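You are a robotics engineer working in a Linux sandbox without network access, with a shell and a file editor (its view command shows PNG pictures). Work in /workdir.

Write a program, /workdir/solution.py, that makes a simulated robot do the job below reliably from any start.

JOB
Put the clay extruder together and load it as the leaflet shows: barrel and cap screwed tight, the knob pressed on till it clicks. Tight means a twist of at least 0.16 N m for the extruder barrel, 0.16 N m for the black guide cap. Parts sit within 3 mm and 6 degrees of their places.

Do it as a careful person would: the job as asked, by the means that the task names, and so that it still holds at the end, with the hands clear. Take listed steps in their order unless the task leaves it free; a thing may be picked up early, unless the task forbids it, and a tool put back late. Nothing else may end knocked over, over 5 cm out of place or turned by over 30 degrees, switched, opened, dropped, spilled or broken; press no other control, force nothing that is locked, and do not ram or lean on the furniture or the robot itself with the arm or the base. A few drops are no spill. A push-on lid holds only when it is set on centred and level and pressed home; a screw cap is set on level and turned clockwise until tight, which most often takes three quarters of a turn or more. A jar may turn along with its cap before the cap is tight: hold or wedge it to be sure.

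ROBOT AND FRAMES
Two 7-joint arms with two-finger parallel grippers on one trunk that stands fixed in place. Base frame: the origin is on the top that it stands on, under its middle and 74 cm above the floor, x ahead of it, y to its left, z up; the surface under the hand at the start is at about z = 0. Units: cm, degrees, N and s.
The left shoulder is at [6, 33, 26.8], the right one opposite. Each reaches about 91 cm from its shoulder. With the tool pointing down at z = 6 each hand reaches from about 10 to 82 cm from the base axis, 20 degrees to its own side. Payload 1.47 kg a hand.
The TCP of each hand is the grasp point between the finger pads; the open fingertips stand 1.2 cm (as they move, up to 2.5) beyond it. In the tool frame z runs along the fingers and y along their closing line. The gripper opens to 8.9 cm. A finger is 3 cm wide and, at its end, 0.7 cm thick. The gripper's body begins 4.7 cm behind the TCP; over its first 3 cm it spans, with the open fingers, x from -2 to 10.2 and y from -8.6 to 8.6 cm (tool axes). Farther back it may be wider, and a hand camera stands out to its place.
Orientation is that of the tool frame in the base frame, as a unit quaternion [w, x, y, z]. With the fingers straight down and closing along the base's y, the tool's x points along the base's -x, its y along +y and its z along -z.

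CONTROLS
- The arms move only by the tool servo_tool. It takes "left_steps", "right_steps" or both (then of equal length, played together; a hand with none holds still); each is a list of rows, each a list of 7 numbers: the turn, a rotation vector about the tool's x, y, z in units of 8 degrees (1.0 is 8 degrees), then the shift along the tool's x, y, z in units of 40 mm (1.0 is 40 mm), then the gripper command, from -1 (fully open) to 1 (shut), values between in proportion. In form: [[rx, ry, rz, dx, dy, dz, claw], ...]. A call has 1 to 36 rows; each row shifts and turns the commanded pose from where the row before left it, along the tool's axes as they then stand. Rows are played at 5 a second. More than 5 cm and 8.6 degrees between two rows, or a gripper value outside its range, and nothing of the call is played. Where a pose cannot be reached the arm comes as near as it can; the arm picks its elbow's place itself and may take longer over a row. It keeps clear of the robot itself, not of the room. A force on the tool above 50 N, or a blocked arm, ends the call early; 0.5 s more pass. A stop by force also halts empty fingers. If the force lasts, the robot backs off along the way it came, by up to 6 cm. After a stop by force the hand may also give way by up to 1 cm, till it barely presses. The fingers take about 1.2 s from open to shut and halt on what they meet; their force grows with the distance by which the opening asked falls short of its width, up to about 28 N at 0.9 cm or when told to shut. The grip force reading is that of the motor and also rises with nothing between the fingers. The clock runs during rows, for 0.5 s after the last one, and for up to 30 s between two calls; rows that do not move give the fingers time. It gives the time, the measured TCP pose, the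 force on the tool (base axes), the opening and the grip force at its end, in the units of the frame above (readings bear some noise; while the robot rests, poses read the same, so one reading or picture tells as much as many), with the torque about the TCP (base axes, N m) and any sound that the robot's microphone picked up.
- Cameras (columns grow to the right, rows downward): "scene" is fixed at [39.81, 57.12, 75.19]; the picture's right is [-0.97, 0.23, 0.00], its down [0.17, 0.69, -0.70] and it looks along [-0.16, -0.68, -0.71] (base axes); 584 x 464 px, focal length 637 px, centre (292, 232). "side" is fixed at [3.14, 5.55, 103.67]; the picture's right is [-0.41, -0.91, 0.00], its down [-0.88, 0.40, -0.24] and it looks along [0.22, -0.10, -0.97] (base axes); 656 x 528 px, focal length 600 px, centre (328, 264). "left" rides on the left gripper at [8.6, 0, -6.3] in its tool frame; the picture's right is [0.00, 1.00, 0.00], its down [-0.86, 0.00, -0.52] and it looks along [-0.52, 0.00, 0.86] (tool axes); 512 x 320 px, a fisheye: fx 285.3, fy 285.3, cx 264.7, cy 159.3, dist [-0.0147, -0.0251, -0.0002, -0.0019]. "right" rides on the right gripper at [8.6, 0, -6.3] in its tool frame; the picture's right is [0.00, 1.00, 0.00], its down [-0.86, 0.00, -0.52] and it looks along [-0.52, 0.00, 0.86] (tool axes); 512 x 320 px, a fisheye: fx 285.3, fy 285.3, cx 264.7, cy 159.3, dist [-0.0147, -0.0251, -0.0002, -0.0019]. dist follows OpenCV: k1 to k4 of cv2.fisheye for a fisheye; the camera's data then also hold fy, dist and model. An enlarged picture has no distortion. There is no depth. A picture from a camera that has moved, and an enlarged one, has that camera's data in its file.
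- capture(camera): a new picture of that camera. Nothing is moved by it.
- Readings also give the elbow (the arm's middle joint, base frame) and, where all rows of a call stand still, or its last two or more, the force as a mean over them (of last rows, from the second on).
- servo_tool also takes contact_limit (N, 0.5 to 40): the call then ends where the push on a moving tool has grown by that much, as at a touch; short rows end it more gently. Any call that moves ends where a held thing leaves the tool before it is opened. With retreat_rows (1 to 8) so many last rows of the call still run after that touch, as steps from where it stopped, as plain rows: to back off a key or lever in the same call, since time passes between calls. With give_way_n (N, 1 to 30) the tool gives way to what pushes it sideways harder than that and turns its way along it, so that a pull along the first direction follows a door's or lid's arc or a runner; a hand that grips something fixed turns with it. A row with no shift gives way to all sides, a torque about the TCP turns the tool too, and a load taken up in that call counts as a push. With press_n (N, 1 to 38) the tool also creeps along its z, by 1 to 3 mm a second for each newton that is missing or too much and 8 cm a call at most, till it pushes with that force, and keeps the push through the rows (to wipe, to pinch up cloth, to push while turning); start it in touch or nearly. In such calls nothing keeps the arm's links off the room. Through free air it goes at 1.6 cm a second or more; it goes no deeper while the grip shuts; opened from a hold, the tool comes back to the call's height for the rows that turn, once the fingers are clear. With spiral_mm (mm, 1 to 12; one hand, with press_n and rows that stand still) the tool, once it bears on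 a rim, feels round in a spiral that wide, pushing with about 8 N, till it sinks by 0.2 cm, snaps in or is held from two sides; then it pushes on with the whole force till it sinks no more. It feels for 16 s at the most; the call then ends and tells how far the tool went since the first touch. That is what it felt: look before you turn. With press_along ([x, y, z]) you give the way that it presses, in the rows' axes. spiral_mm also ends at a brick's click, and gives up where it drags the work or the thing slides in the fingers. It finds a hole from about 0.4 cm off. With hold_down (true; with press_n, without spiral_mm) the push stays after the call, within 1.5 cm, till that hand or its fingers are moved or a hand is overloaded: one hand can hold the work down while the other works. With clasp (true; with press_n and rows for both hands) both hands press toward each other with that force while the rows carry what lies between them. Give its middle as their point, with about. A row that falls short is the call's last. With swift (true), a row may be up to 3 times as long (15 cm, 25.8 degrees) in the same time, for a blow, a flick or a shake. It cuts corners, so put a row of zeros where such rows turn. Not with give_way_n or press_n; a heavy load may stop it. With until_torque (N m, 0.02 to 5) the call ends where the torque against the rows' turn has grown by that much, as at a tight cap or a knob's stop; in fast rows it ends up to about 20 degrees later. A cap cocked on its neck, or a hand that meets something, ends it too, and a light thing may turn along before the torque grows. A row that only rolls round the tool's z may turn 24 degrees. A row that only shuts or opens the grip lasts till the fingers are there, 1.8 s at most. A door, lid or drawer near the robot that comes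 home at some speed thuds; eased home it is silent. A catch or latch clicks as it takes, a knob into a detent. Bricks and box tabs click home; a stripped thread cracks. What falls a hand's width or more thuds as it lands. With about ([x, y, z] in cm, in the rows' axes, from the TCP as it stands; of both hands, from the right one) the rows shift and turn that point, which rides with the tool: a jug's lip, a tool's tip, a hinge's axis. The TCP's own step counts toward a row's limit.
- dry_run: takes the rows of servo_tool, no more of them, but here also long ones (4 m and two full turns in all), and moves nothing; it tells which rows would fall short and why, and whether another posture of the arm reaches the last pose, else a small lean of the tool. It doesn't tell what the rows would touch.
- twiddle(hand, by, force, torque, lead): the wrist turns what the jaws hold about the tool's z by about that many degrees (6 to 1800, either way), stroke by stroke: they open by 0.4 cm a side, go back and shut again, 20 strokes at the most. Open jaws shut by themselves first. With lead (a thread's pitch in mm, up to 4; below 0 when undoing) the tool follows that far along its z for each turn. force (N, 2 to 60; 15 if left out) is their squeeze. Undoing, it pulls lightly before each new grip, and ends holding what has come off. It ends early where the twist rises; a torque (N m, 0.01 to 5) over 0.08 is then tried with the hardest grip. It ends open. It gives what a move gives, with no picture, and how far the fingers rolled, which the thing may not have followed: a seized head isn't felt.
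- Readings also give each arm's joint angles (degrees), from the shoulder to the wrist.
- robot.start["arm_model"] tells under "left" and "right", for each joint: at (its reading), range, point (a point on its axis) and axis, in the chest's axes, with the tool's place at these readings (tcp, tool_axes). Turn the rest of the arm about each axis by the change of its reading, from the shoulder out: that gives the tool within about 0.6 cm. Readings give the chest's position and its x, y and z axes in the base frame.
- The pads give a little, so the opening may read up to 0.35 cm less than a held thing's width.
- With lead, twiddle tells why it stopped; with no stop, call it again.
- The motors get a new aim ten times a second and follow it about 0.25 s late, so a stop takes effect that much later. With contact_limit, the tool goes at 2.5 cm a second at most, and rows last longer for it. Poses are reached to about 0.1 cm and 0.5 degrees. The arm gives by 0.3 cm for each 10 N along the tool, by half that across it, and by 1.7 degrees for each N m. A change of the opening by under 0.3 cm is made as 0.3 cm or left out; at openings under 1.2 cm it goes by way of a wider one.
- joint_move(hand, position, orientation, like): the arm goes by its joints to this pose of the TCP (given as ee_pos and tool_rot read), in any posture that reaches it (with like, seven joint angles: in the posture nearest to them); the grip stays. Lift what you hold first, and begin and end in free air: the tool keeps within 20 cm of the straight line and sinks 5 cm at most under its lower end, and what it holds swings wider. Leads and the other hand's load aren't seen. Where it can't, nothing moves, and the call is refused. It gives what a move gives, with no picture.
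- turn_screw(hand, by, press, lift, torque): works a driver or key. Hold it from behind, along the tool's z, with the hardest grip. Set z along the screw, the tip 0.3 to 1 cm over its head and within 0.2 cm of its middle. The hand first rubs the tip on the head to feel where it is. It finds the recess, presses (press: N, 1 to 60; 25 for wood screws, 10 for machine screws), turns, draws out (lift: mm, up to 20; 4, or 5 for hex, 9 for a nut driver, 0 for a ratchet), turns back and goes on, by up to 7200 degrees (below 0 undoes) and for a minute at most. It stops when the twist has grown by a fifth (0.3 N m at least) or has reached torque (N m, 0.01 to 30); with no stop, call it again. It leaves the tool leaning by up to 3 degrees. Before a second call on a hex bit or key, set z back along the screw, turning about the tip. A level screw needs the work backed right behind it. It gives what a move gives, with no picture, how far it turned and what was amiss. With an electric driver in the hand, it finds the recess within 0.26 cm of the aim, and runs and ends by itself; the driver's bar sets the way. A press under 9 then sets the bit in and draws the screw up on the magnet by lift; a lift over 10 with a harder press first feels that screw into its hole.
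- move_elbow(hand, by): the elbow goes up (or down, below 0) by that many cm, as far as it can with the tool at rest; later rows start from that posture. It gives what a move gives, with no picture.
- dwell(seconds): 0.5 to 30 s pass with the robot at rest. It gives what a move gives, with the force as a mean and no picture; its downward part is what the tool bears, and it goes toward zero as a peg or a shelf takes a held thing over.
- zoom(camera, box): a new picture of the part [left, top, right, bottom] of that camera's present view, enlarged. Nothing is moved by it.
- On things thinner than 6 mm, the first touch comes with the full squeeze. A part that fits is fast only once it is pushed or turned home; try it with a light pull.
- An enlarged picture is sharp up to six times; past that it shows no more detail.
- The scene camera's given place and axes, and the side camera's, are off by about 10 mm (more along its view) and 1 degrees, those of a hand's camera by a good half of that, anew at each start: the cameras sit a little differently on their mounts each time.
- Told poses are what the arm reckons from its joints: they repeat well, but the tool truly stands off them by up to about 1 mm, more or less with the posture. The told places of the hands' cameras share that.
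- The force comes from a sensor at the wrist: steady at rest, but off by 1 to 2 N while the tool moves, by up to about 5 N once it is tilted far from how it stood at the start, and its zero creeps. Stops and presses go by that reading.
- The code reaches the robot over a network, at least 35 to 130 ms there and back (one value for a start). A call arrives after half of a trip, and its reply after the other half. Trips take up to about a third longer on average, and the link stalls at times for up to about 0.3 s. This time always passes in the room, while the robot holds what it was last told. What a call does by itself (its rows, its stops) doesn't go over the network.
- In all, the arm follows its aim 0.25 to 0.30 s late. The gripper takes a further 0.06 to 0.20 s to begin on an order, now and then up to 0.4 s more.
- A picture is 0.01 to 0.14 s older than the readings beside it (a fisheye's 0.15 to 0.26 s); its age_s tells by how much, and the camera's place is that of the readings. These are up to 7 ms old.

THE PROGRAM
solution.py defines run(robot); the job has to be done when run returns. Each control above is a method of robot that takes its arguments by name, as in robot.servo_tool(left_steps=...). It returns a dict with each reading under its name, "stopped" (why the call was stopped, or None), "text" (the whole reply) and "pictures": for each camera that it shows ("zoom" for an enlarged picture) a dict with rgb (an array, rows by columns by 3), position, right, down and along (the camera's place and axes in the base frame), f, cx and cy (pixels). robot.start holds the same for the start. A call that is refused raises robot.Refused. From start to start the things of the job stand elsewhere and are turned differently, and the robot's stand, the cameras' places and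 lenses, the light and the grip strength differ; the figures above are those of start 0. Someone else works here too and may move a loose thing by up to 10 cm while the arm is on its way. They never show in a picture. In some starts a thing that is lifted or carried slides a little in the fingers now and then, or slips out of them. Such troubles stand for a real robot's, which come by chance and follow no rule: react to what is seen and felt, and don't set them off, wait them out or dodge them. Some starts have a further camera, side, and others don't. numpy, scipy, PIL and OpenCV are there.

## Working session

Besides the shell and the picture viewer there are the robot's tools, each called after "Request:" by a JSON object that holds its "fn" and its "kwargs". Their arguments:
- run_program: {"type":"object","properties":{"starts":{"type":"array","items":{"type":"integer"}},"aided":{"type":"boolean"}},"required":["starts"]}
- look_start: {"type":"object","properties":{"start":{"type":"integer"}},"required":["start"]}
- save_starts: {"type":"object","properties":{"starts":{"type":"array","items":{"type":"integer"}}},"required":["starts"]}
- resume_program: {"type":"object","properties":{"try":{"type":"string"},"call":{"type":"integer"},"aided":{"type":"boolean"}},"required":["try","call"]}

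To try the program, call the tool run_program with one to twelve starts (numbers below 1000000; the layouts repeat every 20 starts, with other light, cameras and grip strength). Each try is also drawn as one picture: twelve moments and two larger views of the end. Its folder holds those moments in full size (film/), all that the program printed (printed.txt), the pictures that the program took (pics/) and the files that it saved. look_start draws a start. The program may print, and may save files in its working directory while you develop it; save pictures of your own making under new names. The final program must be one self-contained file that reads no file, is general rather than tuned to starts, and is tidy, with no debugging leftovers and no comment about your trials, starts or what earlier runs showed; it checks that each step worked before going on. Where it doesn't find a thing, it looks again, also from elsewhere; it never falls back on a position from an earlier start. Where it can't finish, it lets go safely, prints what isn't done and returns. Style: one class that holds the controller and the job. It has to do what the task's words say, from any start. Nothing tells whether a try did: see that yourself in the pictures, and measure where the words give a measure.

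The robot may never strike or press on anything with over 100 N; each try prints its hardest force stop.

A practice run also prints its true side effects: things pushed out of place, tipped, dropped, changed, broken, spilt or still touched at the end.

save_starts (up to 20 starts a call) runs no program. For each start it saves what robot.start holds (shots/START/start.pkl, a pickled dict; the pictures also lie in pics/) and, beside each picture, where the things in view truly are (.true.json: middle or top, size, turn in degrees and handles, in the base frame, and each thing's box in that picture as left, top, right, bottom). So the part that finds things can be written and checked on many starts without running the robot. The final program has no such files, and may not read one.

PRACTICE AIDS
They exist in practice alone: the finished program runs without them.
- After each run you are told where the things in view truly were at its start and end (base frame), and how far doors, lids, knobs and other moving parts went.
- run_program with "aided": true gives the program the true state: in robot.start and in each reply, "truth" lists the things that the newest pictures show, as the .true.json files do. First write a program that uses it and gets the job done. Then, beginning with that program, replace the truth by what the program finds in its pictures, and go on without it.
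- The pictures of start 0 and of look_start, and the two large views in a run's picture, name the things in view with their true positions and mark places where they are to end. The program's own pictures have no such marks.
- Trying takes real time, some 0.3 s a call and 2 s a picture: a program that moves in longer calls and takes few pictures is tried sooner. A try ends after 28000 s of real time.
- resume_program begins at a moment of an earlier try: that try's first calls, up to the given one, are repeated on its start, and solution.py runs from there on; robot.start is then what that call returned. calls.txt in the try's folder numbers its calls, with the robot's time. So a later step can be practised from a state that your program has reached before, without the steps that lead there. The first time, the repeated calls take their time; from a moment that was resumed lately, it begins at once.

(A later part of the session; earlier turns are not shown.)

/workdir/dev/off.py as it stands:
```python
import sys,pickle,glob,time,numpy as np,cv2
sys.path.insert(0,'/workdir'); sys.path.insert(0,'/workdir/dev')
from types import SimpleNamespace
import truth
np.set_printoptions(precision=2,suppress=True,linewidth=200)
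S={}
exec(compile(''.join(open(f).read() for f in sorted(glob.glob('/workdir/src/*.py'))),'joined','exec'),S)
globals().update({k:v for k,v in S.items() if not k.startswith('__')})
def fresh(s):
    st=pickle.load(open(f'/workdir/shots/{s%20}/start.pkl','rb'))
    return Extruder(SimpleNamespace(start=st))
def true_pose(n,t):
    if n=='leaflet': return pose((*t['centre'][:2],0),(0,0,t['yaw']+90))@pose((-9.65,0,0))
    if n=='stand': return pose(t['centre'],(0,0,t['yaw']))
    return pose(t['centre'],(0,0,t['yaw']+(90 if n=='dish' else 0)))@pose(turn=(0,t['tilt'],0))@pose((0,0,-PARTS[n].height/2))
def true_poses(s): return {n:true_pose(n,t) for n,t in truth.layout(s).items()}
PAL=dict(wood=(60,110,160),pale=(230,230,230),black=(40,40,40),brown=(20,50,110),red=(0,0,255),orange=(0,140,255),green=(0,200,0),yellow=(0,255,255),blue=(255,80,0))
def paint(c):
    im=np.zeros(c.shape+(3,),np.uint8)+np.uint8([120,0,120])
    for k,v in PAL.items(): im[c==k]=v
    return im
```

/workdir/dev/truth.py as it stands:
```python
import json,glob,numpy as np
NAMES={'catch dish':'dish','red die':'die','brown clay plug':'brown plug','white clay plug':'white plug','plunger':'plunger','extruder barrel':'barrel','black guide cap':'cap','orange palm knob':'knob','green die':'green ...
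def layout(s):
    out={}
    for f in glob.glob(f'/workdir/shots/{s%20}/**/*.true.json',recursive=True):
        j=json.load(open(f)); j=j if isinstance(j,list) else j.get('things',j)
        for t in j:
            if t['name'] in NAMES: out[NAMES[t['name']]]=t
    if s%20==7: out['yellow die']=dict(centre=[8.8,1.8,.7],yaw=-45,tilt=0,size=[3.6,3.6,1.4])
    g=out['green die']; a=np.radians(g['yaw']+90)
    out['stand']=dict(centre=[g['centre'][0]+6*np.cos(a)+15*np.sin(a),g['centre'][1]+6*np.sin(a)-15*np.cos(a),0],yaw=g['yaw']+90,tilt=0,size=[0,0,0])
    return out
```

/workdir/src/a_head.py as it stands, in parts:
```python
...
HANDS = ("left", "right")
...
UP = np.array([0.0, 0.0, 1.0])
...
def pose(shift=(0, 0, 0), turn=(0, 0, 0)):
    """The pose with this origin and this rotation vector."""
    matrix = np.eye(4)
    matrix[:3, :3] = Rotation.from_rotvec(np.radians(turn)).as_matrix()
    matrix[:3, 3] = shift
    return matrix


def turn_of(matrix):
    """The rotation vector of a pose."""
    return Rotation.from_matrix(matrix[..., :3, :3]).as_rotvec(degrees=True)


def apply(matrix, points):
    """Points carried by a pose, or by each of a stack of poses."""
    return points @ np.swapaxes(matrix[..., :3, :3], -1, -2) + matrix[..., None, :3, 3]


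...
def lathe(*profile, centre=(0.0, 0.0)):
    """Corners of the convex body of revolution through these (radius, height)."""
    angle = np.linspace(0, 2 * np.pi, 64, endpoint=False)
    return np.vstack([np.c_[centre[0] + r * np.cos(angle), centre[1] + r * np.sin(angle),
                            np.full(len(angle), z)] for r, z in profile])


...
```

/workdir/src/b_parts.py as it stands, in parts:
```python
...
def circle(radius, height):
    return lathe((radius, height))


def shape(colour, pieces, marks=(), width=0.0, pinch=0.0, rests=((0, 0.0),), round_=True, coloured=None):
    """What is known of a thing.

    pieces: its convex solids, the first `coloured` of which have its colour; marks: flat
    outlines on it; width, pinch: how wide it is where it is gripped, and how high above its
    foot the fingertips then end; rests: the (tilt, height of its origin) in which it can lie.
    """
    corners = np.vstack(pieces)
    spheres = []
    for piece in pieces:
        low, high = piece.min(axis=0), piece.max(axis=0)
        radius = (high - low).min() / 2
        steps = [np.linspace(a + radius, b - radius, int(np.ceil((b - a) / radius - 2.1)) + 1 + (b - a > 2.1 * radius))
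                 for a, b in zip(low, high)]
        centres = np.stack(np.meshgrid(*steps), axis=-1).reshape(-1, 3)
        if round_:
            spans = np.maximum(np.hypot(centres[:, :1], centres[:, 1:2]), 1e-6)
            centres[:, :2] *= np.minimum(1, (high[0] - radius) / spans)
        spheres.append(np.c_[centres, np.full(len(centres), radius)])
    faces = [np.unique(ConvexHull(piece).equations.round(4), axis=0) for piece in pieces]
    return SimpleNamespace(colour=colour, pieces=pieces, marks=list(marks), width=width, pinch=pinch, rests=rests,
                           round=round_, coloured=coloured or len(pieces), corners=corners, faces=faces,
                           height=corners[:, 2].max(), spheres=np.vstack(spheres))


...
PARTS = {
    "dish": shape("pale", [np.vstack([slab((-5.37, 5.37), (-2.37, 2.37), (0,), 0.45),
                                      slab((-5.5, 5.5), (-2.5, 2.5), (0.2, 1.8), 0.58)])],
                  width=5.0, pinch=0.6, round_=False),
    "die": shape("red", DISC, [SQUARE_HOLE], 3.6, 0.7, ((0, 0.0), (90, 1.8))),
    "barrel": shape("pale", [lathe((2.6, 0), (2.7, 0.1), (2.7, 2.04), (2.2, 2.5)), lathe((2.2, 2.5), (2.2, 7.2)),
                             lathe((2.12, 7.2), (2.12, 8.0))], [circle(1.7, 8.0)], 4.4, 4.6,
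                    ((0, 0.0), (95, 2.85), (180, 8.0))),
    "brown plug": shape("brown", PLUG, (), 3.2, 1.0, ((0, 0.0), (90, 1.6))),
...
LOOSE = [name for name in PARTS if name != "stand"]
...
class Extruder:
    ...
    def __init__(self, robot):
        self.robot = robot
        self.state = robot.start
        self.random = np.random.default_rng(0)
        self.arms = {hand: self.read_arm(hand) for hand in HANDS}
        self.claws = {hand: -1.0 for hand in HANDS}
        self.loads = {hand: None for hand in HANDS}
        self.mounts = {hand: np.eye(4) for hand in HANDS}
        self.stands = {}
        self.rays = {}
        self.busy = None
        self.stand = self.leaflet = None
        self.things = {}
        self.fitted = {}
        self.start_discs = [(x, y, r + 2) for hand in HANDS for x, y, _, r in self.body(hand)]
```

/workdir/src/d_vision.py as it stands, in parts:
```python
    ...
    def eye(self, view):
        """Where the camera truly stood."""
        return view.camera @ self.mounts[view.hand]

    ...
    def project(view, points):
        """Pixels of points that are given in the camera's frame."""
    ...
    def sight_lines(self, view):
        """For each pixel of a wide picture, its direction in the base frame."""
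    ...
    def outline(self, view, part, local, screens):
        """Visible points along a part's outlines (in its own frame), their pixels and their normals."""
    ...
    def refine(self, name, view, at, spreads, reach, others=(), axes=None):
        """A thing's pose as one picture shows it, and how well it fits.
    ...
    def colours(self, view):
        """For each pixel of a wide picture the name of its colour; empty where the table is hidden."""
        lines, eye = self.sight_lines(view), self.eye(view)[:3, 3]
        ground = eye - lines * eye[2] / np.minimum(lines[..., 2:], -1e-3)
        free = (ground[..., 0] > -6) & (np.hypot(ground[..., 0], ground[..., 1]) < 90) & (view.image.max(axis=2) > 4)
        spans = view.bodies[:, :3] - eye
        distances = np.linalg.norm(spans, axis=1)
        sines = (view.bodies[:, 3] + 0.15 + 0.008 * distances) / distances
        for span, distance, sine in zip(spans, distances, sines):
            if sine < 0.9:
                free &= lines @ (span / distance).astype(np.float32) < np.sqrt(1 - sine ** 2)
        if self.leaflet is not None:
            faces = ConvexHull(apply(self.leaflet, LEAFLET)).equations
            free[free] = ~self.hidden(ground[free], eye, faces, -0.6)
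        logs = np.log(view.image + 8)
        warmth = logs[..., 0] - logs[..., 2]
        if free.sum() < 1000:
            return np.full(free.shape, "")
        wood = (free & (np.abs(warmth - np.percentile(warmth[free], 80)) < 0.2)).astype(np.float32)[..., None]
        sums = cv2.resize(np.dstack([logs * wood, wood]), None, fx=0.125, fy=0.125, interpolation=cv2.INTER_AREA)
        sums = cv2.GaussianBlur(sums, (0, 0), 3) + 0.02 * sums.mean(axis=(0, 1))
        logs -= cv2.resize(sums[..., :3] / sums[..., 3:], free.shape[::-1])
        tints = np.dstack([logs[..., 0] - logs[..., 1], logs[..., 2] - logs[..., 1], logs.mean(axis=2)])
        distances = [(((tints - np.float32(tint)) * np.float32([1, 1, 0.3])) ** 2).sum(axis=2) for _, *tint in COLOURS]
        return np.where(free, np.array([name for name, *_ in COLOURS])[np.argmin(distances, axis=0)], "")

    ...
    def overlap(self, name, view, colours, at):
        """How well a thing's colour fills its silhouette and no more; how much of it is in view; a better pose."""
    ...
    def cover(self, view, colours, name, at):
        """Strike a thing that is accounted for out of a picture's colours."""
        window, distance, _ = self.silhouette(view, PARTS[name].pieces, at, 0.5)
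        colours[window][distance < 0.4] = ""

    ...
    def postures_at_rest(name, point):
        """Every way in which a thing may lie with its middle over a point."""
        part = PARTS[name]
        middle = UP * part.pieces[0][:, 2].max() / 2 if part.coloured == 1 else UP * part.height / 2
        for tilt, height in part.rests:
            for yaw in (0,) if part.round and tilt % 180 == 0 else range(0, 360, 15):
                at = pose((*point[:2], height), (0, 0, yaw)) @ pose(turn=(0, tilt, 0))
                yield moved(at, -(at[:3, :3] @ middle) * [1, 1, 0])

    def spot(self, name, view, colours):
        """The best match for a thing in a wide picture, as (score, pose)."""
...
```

View /workdir/tmp/g.png

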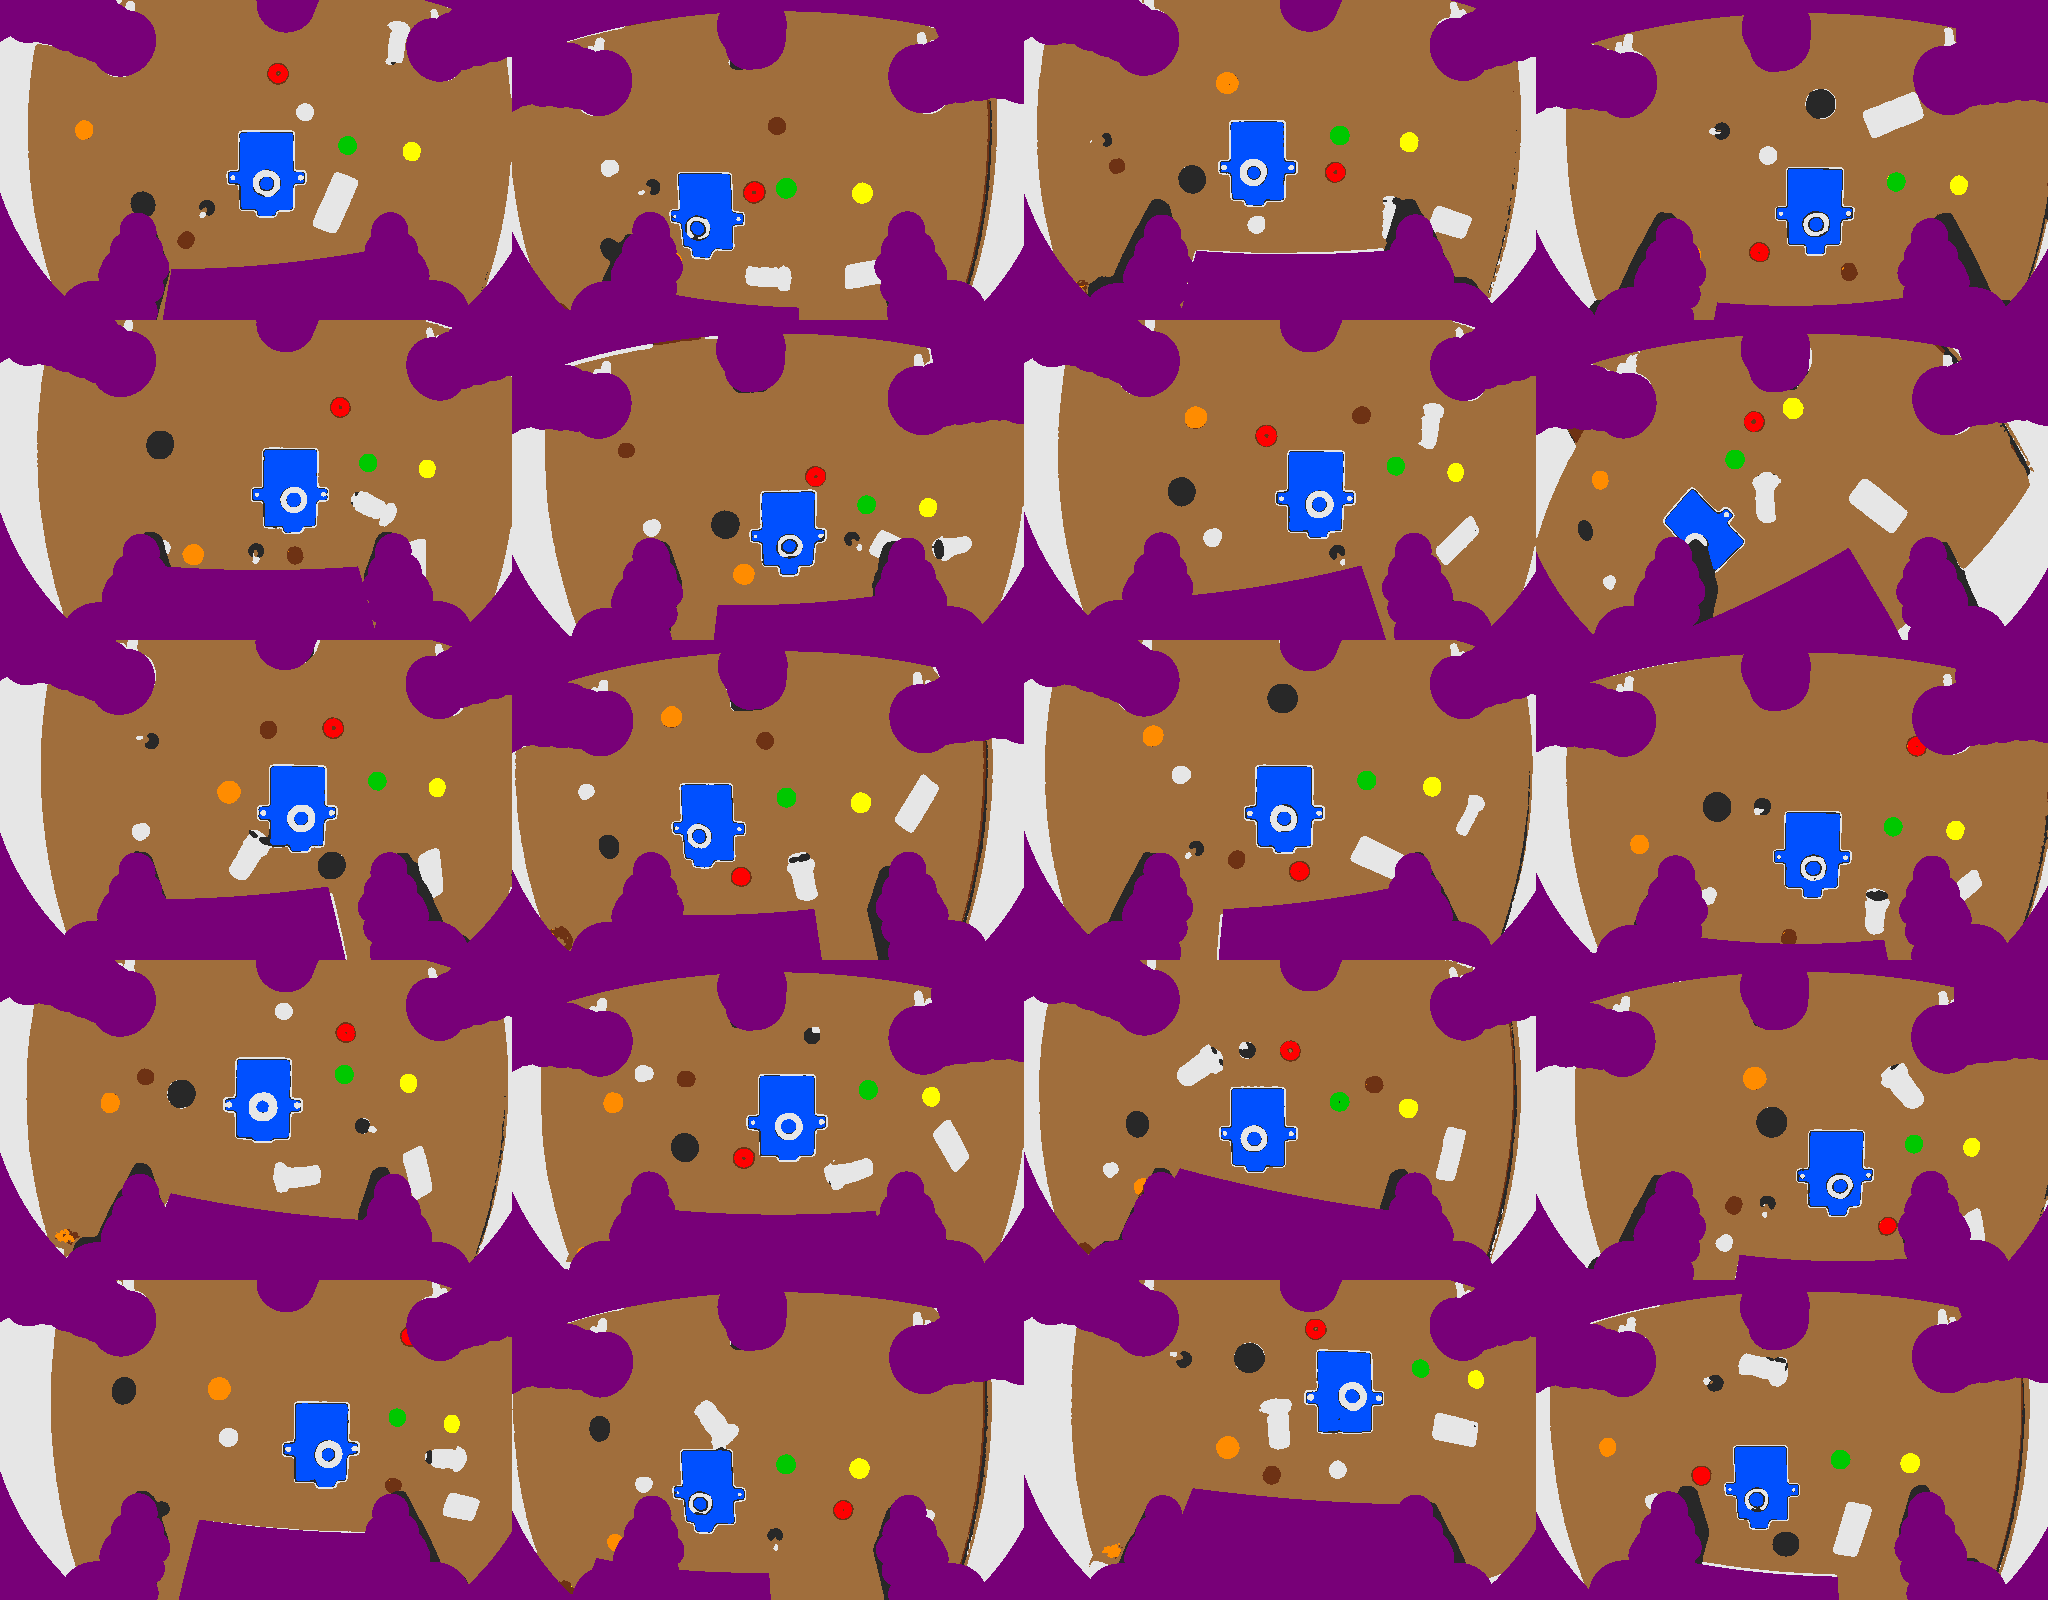

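```bash
cd /workdir && python3 - <<'E'
import re
p='src/b_parts.py'; s=open(p).read()
s=s.replace('''        steps = [np.linspace(a + radius, b - radius, int(np.ceil((b - a) / radius - 2.1)) + 1 + (b - a > 2.1 * radius))
                 for a, b in zip(low, high)]
''','''        steps = [np.linspace(a + radius, b - radius, int((b - a) / (2 * radius) + 0.95)) for a, b in zip(low, high)]
''')
s=s.replace('''lathe((2.2, 2.5), (2.2, 7.2)),
                             lathe((2.12, 7.2), (2.12, 8.0))], [circle(1.7, 8.0)], 4.4, 4.6,
                    ((0, 0.0), (95, 2.85), (180, 8.0))),''','''
                             lathe((2.2, 2.5), (2.2, 7.2), (2.12, 8.0))], [circle(1.7, 8.0)], 4.4, 4.6,
                    ((0, 0.0), (95, 2.85), (180, 8.0))),''').replace("(2.2, 2.5)), \n","(2.2, 2.5)),\n")
s=s.replace("        self.rays = {}\n","        self.rays = {}\n        self.lenses = {hand: self.view(hand, robot.start[\"pictures\"][hand]) for hand in HANDS}\n")
open(p,'w').write(s)
p='src/d_vision.py'; s=open(p).read()
s=s.replace("        lines, eye = self.sight_lines(view), self.eye(view)[:3, 3]\n","        lines = view.lines = self.sight_lines(view)\n        eye = self.eye(view)[:3, 3]\n")
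s=s.replace('''        middle = UP * part.pieces[0][:, 2].max() / 2 if part.coloured == 1 else UP * part.height / 2
''','''        middle = UP * np.vstack(part.pieces[:part.coloured])[:, 2].max() / 2
''')
s+='''
    def find_leaflet(self, views):
        """The leaflet's pose, by its pale face and the wood before and beside it; None if it is not seen."""
        def face(sideways, upward):
            return np.array([(0.47 * v, u, 0.88 * v) for u in sideways for v in upward])

        front, sides = np.linspace(-19, 19, 9), (-1, 1)
        pale = np.vstack([face(front, (0.8, 2.5)), face(20.2 * np.array(sides), (2, 4, 6, 8, 11, 14))])
        wood = np.vstack([face(front, (0,)) - (0.8, 0, 0), face(front, (0,)) - (2.5, 0, 0),
                          face(21.8 * np.array(sides), (0, 2, 4)), face(23.5 * np.array(sides), (0, 2, 4))])
        probes, signs = np.vstack([pale, wood]), np.r_[np.ones(len(pale)), -np.ones(len(wood))]
        maps = [np.pad((colours == "pale") * 1.0 - (colours == "wood"), 1) for colours in map(self.colours, views)]
        best = np.array([46.0, 0.0, 0.0])
        for spans, counts in (((18, 36, 54), (19, 25, 19)), ((2, 4, 6), (9, 13, 9))):
            grid = np.stack(np.meshgrid(*map(np.linspace, best - spans, best + spans, counts)), axis=-1).reshape(-1, 3)
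            turned = (probes[:, 0] + 1j * probes[:, 1]) * np.exp(1j * np.radians(grid[:, 2:]))
            points = np.dstack([turned.real + grid[:, :1], turned.imag + grid[:, 1:2], turned.real * 0 + probes[:, 2]])
            votes = 0
            for view, signed in zip(views, maps):
                pixels = self.project(view, apply(np.linalg.inv(self.eye(view)), points)) + 1.5
                columns, rows = np.moveaxis(np.clip(pixels, 0, np.array(signed.shape[::-1]) - 1).astype(int), -1, 0)
                votes = votes + signed[rows, columns] * signs
            scores = np.clip(votes, -1.5, 1.5).mean(axis=1) / 1.5
            best = grid[scores > scores.max() - 0.005 * (counts[0] < 10) - 1e-9].mean(axis=0)
        self.note = scores.max()
        return pose((*best[:2], 0), (0, 0, best[2])) if scores.max() > 0.6 else None

    def update(self, views):
        """Bring what is known of the loose things into line with these wide pictures."""
        held = [load.name for load in self.loads.values() if load is not None]
        labels = [self.colours(view) for view in views]

        def strike(name, at):
            for view, colours in zip(views, labels):
                self.cover(view, colours, name, at)

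        for name, at in [("stand", self.stand), *self.fitted.items()]:
            strike(name, at)
        for name, at in list(self.things.items()):
            matches = np.array([self.overlap(name, view, colours, at)[:2] for view, colours in zip(views, labels)])
            matches = matches[matches[:, 1] > 0.6, 0]
            if len(matches) and matches.max() < 0.55:
                del self.things[name]
        for name, at in self.things.items():
            strike(name, at)
        wanted = [name for name in LOOSE if name not in [*self.things, *self.fitted, *held]]

        def search(name):
            return max((self.spot(name, view, colours) for view, colours in zip(views, labels)), key=lambda hit: hit[0])

        hits = {name: search(name) for name in wanted}
        while hits:
            name = max(hits, key=lambda name: hits[name][0])
            score, at = hits.pop(name)
            self.scores[name] = score
            if score > 0.6:
                self.things[name] = at
                strike(name, at)
                hits.update({other: search(other) for other in hits if PARTS[other].colour == PARTS[name].colour})
'''
open(p,'w').write(s)
E
cat > tmp/t2.py <<'E'
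import sys; sys.path.insert(0,'dev')
from off import *
def err(n,a,b):
    if a is None: return 'MISS'
    h=PARTS[n].height/2 if n in PARTS else 0
    d=np.linalg.norm(apply(a,UP[None]*h)-apply(b,UP[None]*h)); ang=np.degrees(np.arccos(np.clip(a[:3,2]@b[:3,2],-1,1)))
    if n in('dish','stand','leaflet'):
        ang=abs(turn_of(np.linalg.inv(a)@b)[2]); ang=min(ang,180-ang) if n=='dish' else ang
    return f'{d:.1f}'+(f'/{ang:.0f}' if ang>3 else '')
for d in sorted(glob.glob('runs/009_*')+glob.glob('runs/010_*')):
    s=int(d[-2:]); e=fresh(s); T=true_poses(s); V=[]; e.scores={}
    for l in pickle.load(open(d+'/log.pkl','rb')):
        e.state=l['st']; V.append(e.view(l['hand'],l['pic']))
    t=time.time(); e.leaflet=e.find_leaflet(V); t1=time.time()
    sc,e.stand=max((e.spot('stand',v,e.colours(v)) for v in V),key=lambda h:h[0]); t2=time.time()
    e.update(V)
    print(s,f'{t1-t:.1f} {t2-t1:.1f} {time.time()-t2:.1f} L',err('leaflet',e.leaflet,T['leaflet']),f'{e.note:.2f} S',err('stand',e.stand,T['stand']),f'{sc:.2f} |',' '.join(f"{n[:3]} {err(n,e.things.get(n),T[n])} {e.scores[n]:.2f}" for n in LOOSE))
E
python3 tmp/t2.py
```

```text
20 0.9 1.6 4.7 L 0.2 0.89 S 0.7 0.75 | dis 0.4 0.86 die 1.0 0.73 bar 59.8/11 0.65 bro 1.6/90 0.70 whi 1.0 0.67 plu MISS 0.56 cap 0.7 0.77 kno 0.4 0.83 gre 0.7 0.90 yel 0.6 0.79
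21 0.8 1.5 4.4 L 0.8 0.77 S 1.3 0.71 | dis 45.5/84 0.75 die 0.6 0.82 bar 55.2/88 0.92 bro 0.6 0.78 whi 1.2 0.79 plu MISS 0.57 cap 1.2 0.86 kno 1.7/90 0.84 gre 0.6 0.89 yel 0.7 0.80
22 0.9 1.7 4.7 L 1.4 0.89 S 1.2 0.69 | dis 1.5 0.86 die 1.3 0.71 bar 87.1/20 0.63 bro 1.5/90 0.71 whi 1.0/90 0.67 plu MISS 0.52 cap 1.2 0.77 kno 1.1 0.75 gre 0.7 0.87 yel 0.8 0.78
23 1.2 1.9 4.7 L 0.5 0.94 S 1.1 0.72 | dis 0.6 0.86 die 0.5 0.84 bar 2.0 0.70 bro 0.7/90 0.80 whi 0.8 0.72 plu MISS 0.55 cap 0.8 0.83 kno 0.8 0.86 gre 1.6 0.83 yel 1.0 0.88
24 0.9 2.0 4.4 L 0.6 0.94 S 0.3 0.76 | dis 0.5 0.82 die 1.6/90 0.72 bar 50.8/118 0.78 bro 0.5/90 0.69 whi 0.5/90 0.83 plu MISS 0.58 cap 0.4 0.87 kno 0.4 0.85 gre 0.6 0.87 yel 1.1 0.83
25 0.8 1.5 4.8 L 0.3 0.83 S 1.4 0.75 | dis 1.6 0.98 die 1.3 0.80 bar 28.8/87 0.62 bro 1.8/90 0.77 whi 1.5 0.79 plu 17.7/102 0.62 cap 1.5 0.88 kno 1.6/90 0.76 gre 1.4 0.88 yel 1.5 0.83
26 0.9 1.8 4.5 L 0.7 0.96 S 0.9 0.72 | dis 1.2 0.78 die 1.2/90 0.85 bar 0.5/5 0.62 bro 0.6 0.82 whi 1.0/90 0.75 plu MISS 0.55 cap 0.8 0.89 kno 0.9 0.84 gre 0.6 0.83 yel 0.9 0.79
27 0.9 1.6 4.7 L 0.5 0.97 S 0.5 0.70 | dis 0.4 0.92 die 0.5 0.75 bar 0.4 0.77 bro 1.3/90 0.66 whi 1.0 0.92 plu MISS 0.45 cap 0.8 0.85 kno 0.5 0.88 gre 0.4 0.85 yel 0.6 0.84
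28 0.8 2.1 5.0 L 0.7 0.94 S 0.3 0.75 | dis 38.7/19 0.79 die 1.2 0.85 bar 39.9/134 0.68 bro 1.1 0.81 whi 0.7/90 0.82 plu 28.7/102 0.61 cap 1.4 0.92 kno 0.2 0.85 gre 1.1 0.89 yel 0.5 0.83
29 0.8 1.7 4.7 L 0.5 0.92 S 0.4 0.79 | dis 0.6/5 0.62 die 0.4 0.85 bar 45.7/13 0.79 bro 0.6 0.91 whi 0.7/90 0.76 plu MISS 0.60 cap 0.3 0.79 kno 0.4 0.82 gre 0.5 0.91 yel 0.7 0.78
30 0.8 1.6 4.8 L 0.3 0.93 S 0.8 0.71 | dis 0.6 0.92 die 0.9 0.85 bar 0.9 0.61 bro 0.5 0.93 whi 1.0 0.72 plu MISS 0.49 cap 0.8 0.90 kno 0.5 0.86 gre 0.7 0.89 yel 1.2 0.82
31 0.9 1.6 5.1 L 0.2 0.86 S 0.9 0.76 | dis 0.6/3 0.75 die 0.5 0.76 bar 53.2 0.73 bro 0.5/90 0.68 whi 1.2/90 0.69 plu MISS 0.58 cap 0.2 0.88 kno 0.2 0.85 gre 0.5 0.86 yel 1.9 0.82
32 0.9 1.6 5.5 L 0.6 0.79 S 1.7 0.69 | dis 0.3 0.85 die 2.2/90 0.77 bar 1.8 0.79 bro 1.4/90 0.78 whi 1.7 0.72 plu 2.9/102 0.60 cap 1.8 0.88 kno 1.3 0.81 gre 0.3 0.87 yel 2.0 0.82
33 0.9 1.6 4.6 L 0.4 0.97 S 0.9 0.76 | dis 0.9/5 0.73 die 0.8 0.77 bar 0.6 0.80 bro 1.1/90 0.69 whi 1.3/90 0.76 plu MISS 0.58 cap 0.7 0.93 kno 1.1 0.82 gre 1.0 0.88 yel 1.1 0.79
34 0.9 1.5 4.6 L 0.5 0.95 S 1.1 0.73 | dis 0.9/5 0.72 die 0.7 0.78 bar 73.9/59 0.75 bro 0.7 0.87 whi 1.2 0.76 plu MISS 0.60 cap 1.0 0.86 kno 1.1 0.81 gre 0.8 0.89 yel 0.9 0.86
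35 0.9 1.5 4.0 L 1.1 0.91 S 0.4 0.76 | dis MISS 0.60 die 0.6 0.80 bar 0.5/4 0.68 bro 0.5/90 0.73 whi 0.7/90 0.74 plu 3.5/102 0.62 cap 0.4 0.91 kno 0.2 0.85 gre 0.4 0.92 yel 0.5 0.81
36 0.8 1.4 5.3 L 0.8 0.97 S 0.9 0.71 | dis 30.8/74 0.80 die 0.7 0.76 bar 0.9 0.69 bro 1.1/90 0.76 whi 0.9 0.82 plu 0.8 0.63 cap 0.4 0.84 kno 0.6 0.91 gre 0.7 0.86 yel 0.8 0.82
37 0.9 1.6 5.1 L 1.3/7 0.76 S 1.6 0.71 | dis 2.4 0.85 die 1.6 0.73 bar 60.9/39 0.80 bro 0.6/90 0.60 whi 0.5 0.68 plu MISS 0.58 cap 0.4 0.80 kno 0.6 0.74 gre 0.5 0.87 yel 1.0 0.78
38 0.9 1.5 5.5 L 0.8 0.93 S 0.6 0.73 | dis 0.2 0.80 die 1.2/90 0.89 bar 0.7 0.66 bro 0.3 0.84 whi 0.6/90 0.67 plu MISS 0.59 cap 1.2 0.92 kno 0.9/90 0.85 gre 0.8 0.86 yel 1.2 0.82
39 0.8 1.6 5.0 L 0.9 0.82 S 0.3 0.74 | dis 0.5 0.89 die 0.4 0.86 bar 0.1 0.79 bro 0.5/90 0.78 whi 0.5 0.81 plu 0.1 0.79 cap 0.3 0.90 kno 0.4 0.81 gre 0.8 0.86 yel 0.8 0.85
```

```bash
cd /workdir && cat > tmp/t3.py <<'E'
import sys; sys.path.insert(0,'dev')
from off import *
import collections
D=collections.defaultdict(list); tiles=[]
for d in sorted(glob.glob('runs/009_*')+glob.glob('runs/010_*'))[:10]:
    s=int(d[-2:]); e=fresh(s); T=true_poses(s); e.leaflet=T['leaflet']
    for k,l in enumerate(pickle.load(open(d+'/log.pkl','rb'))):
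        e.state=l['st']; v=e.view(l['hand'],l['pic']); c=e.colours(v)
        for n in PARTS:
            at=T[n]
            for _ in range(3): m,seen,at=e.overlap(n,v,c,at)
            if seen<.95: continue
            at2,q=e.refine(n,v,at,(1,1,0,0,0,10),0.7); m2,seen,_=e.overlap(n,v,c,at2); D[n].append((m,m2,q))
            if k==1 and n in('barrel','plunger','dish','brown plug'):
                loc=np.linalg.inv(e.eye(v))@at2; P,px,nn=e.outline(v,PARTS[n],loc,[]); o=(px.mean(0)-40).astype(int)
                M=np.array([[3,0,-3*o[0]+1],[0,3,-3*o[1]+1]],float)
                im=cv2.warpAffine(l['pic']['rgb'][...,::-1],M,(240,240),flags=cv2.INTER_CUBIC)
                for p in px: cv2.circle(im,tuple(((p-o)*3+1).round().astype(int).tolist()),0,(0,255,0),-1)
                tiles.append(im)
for n,a in D.items(): print(n,len(a),np.percentile(a,[10,50,90],axis=0).T.round(2).tolist())
tiles=tiles[:len(tiles)//8*8]
cv2.imwrite('tmp/g.png',np.vstack([np.hstack(tiles[r:r+8]) for r in range(0,len(tiles),8)]))
E
python3 tmp/t3.py
```

```text
dish 29 [[0.84, 0.93, 0.96], [0.84, 0.92, 0.96], [0.26, 0.62, 0.83]]
barrel 30 [[0.61, 0.7, 0.8], [0.62, 0.7, 0.8], [0.29, 0.5, 0.73]]
brown plug 31 [[0.75, 0.8, 0.85], [0.73, 0.8, 0.84], [0.71, 0.83, 0.93]]
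white plug 34 [[0.71, 0.83, 0.9], [0.72, 0.82, 0.91], [0.42, 0.57, 0.68]]
plunger 30 [[0.47, 0.57, 0.65], [0.47, 0.57, 0.65], [0.42, 0.58, 0.76]]
green die 39 [[0.78, 0.85, 0.89], [0.78, 0.85, 0.89], [0.66, 0.76, 0.88]]
yellow die 39 [[0.93, 0.95, 0.97], [0.9, 0.92, 0.94], [0.5, 0.61, 0.76]]
stand 36 [[0.75, 0.78, 0.82], [0.75, 0.79, 0.83], [0.47, 0.57, 0.66]]
die 38 [[0.73, 0.77, 0.84], [0.72, 0.77, 0.83], [0.55, 0.74, 0.9]]
knob 32 [[0.94, 0.96, 0.98], [0.89, 0.93, 0.96], [0.41, 0.6, 0.78]]
cap 28 [[0.76, 0.81, 0.87], [0.75, 0.81, 0.87], [0.5, 0.86, 0.96]]
```

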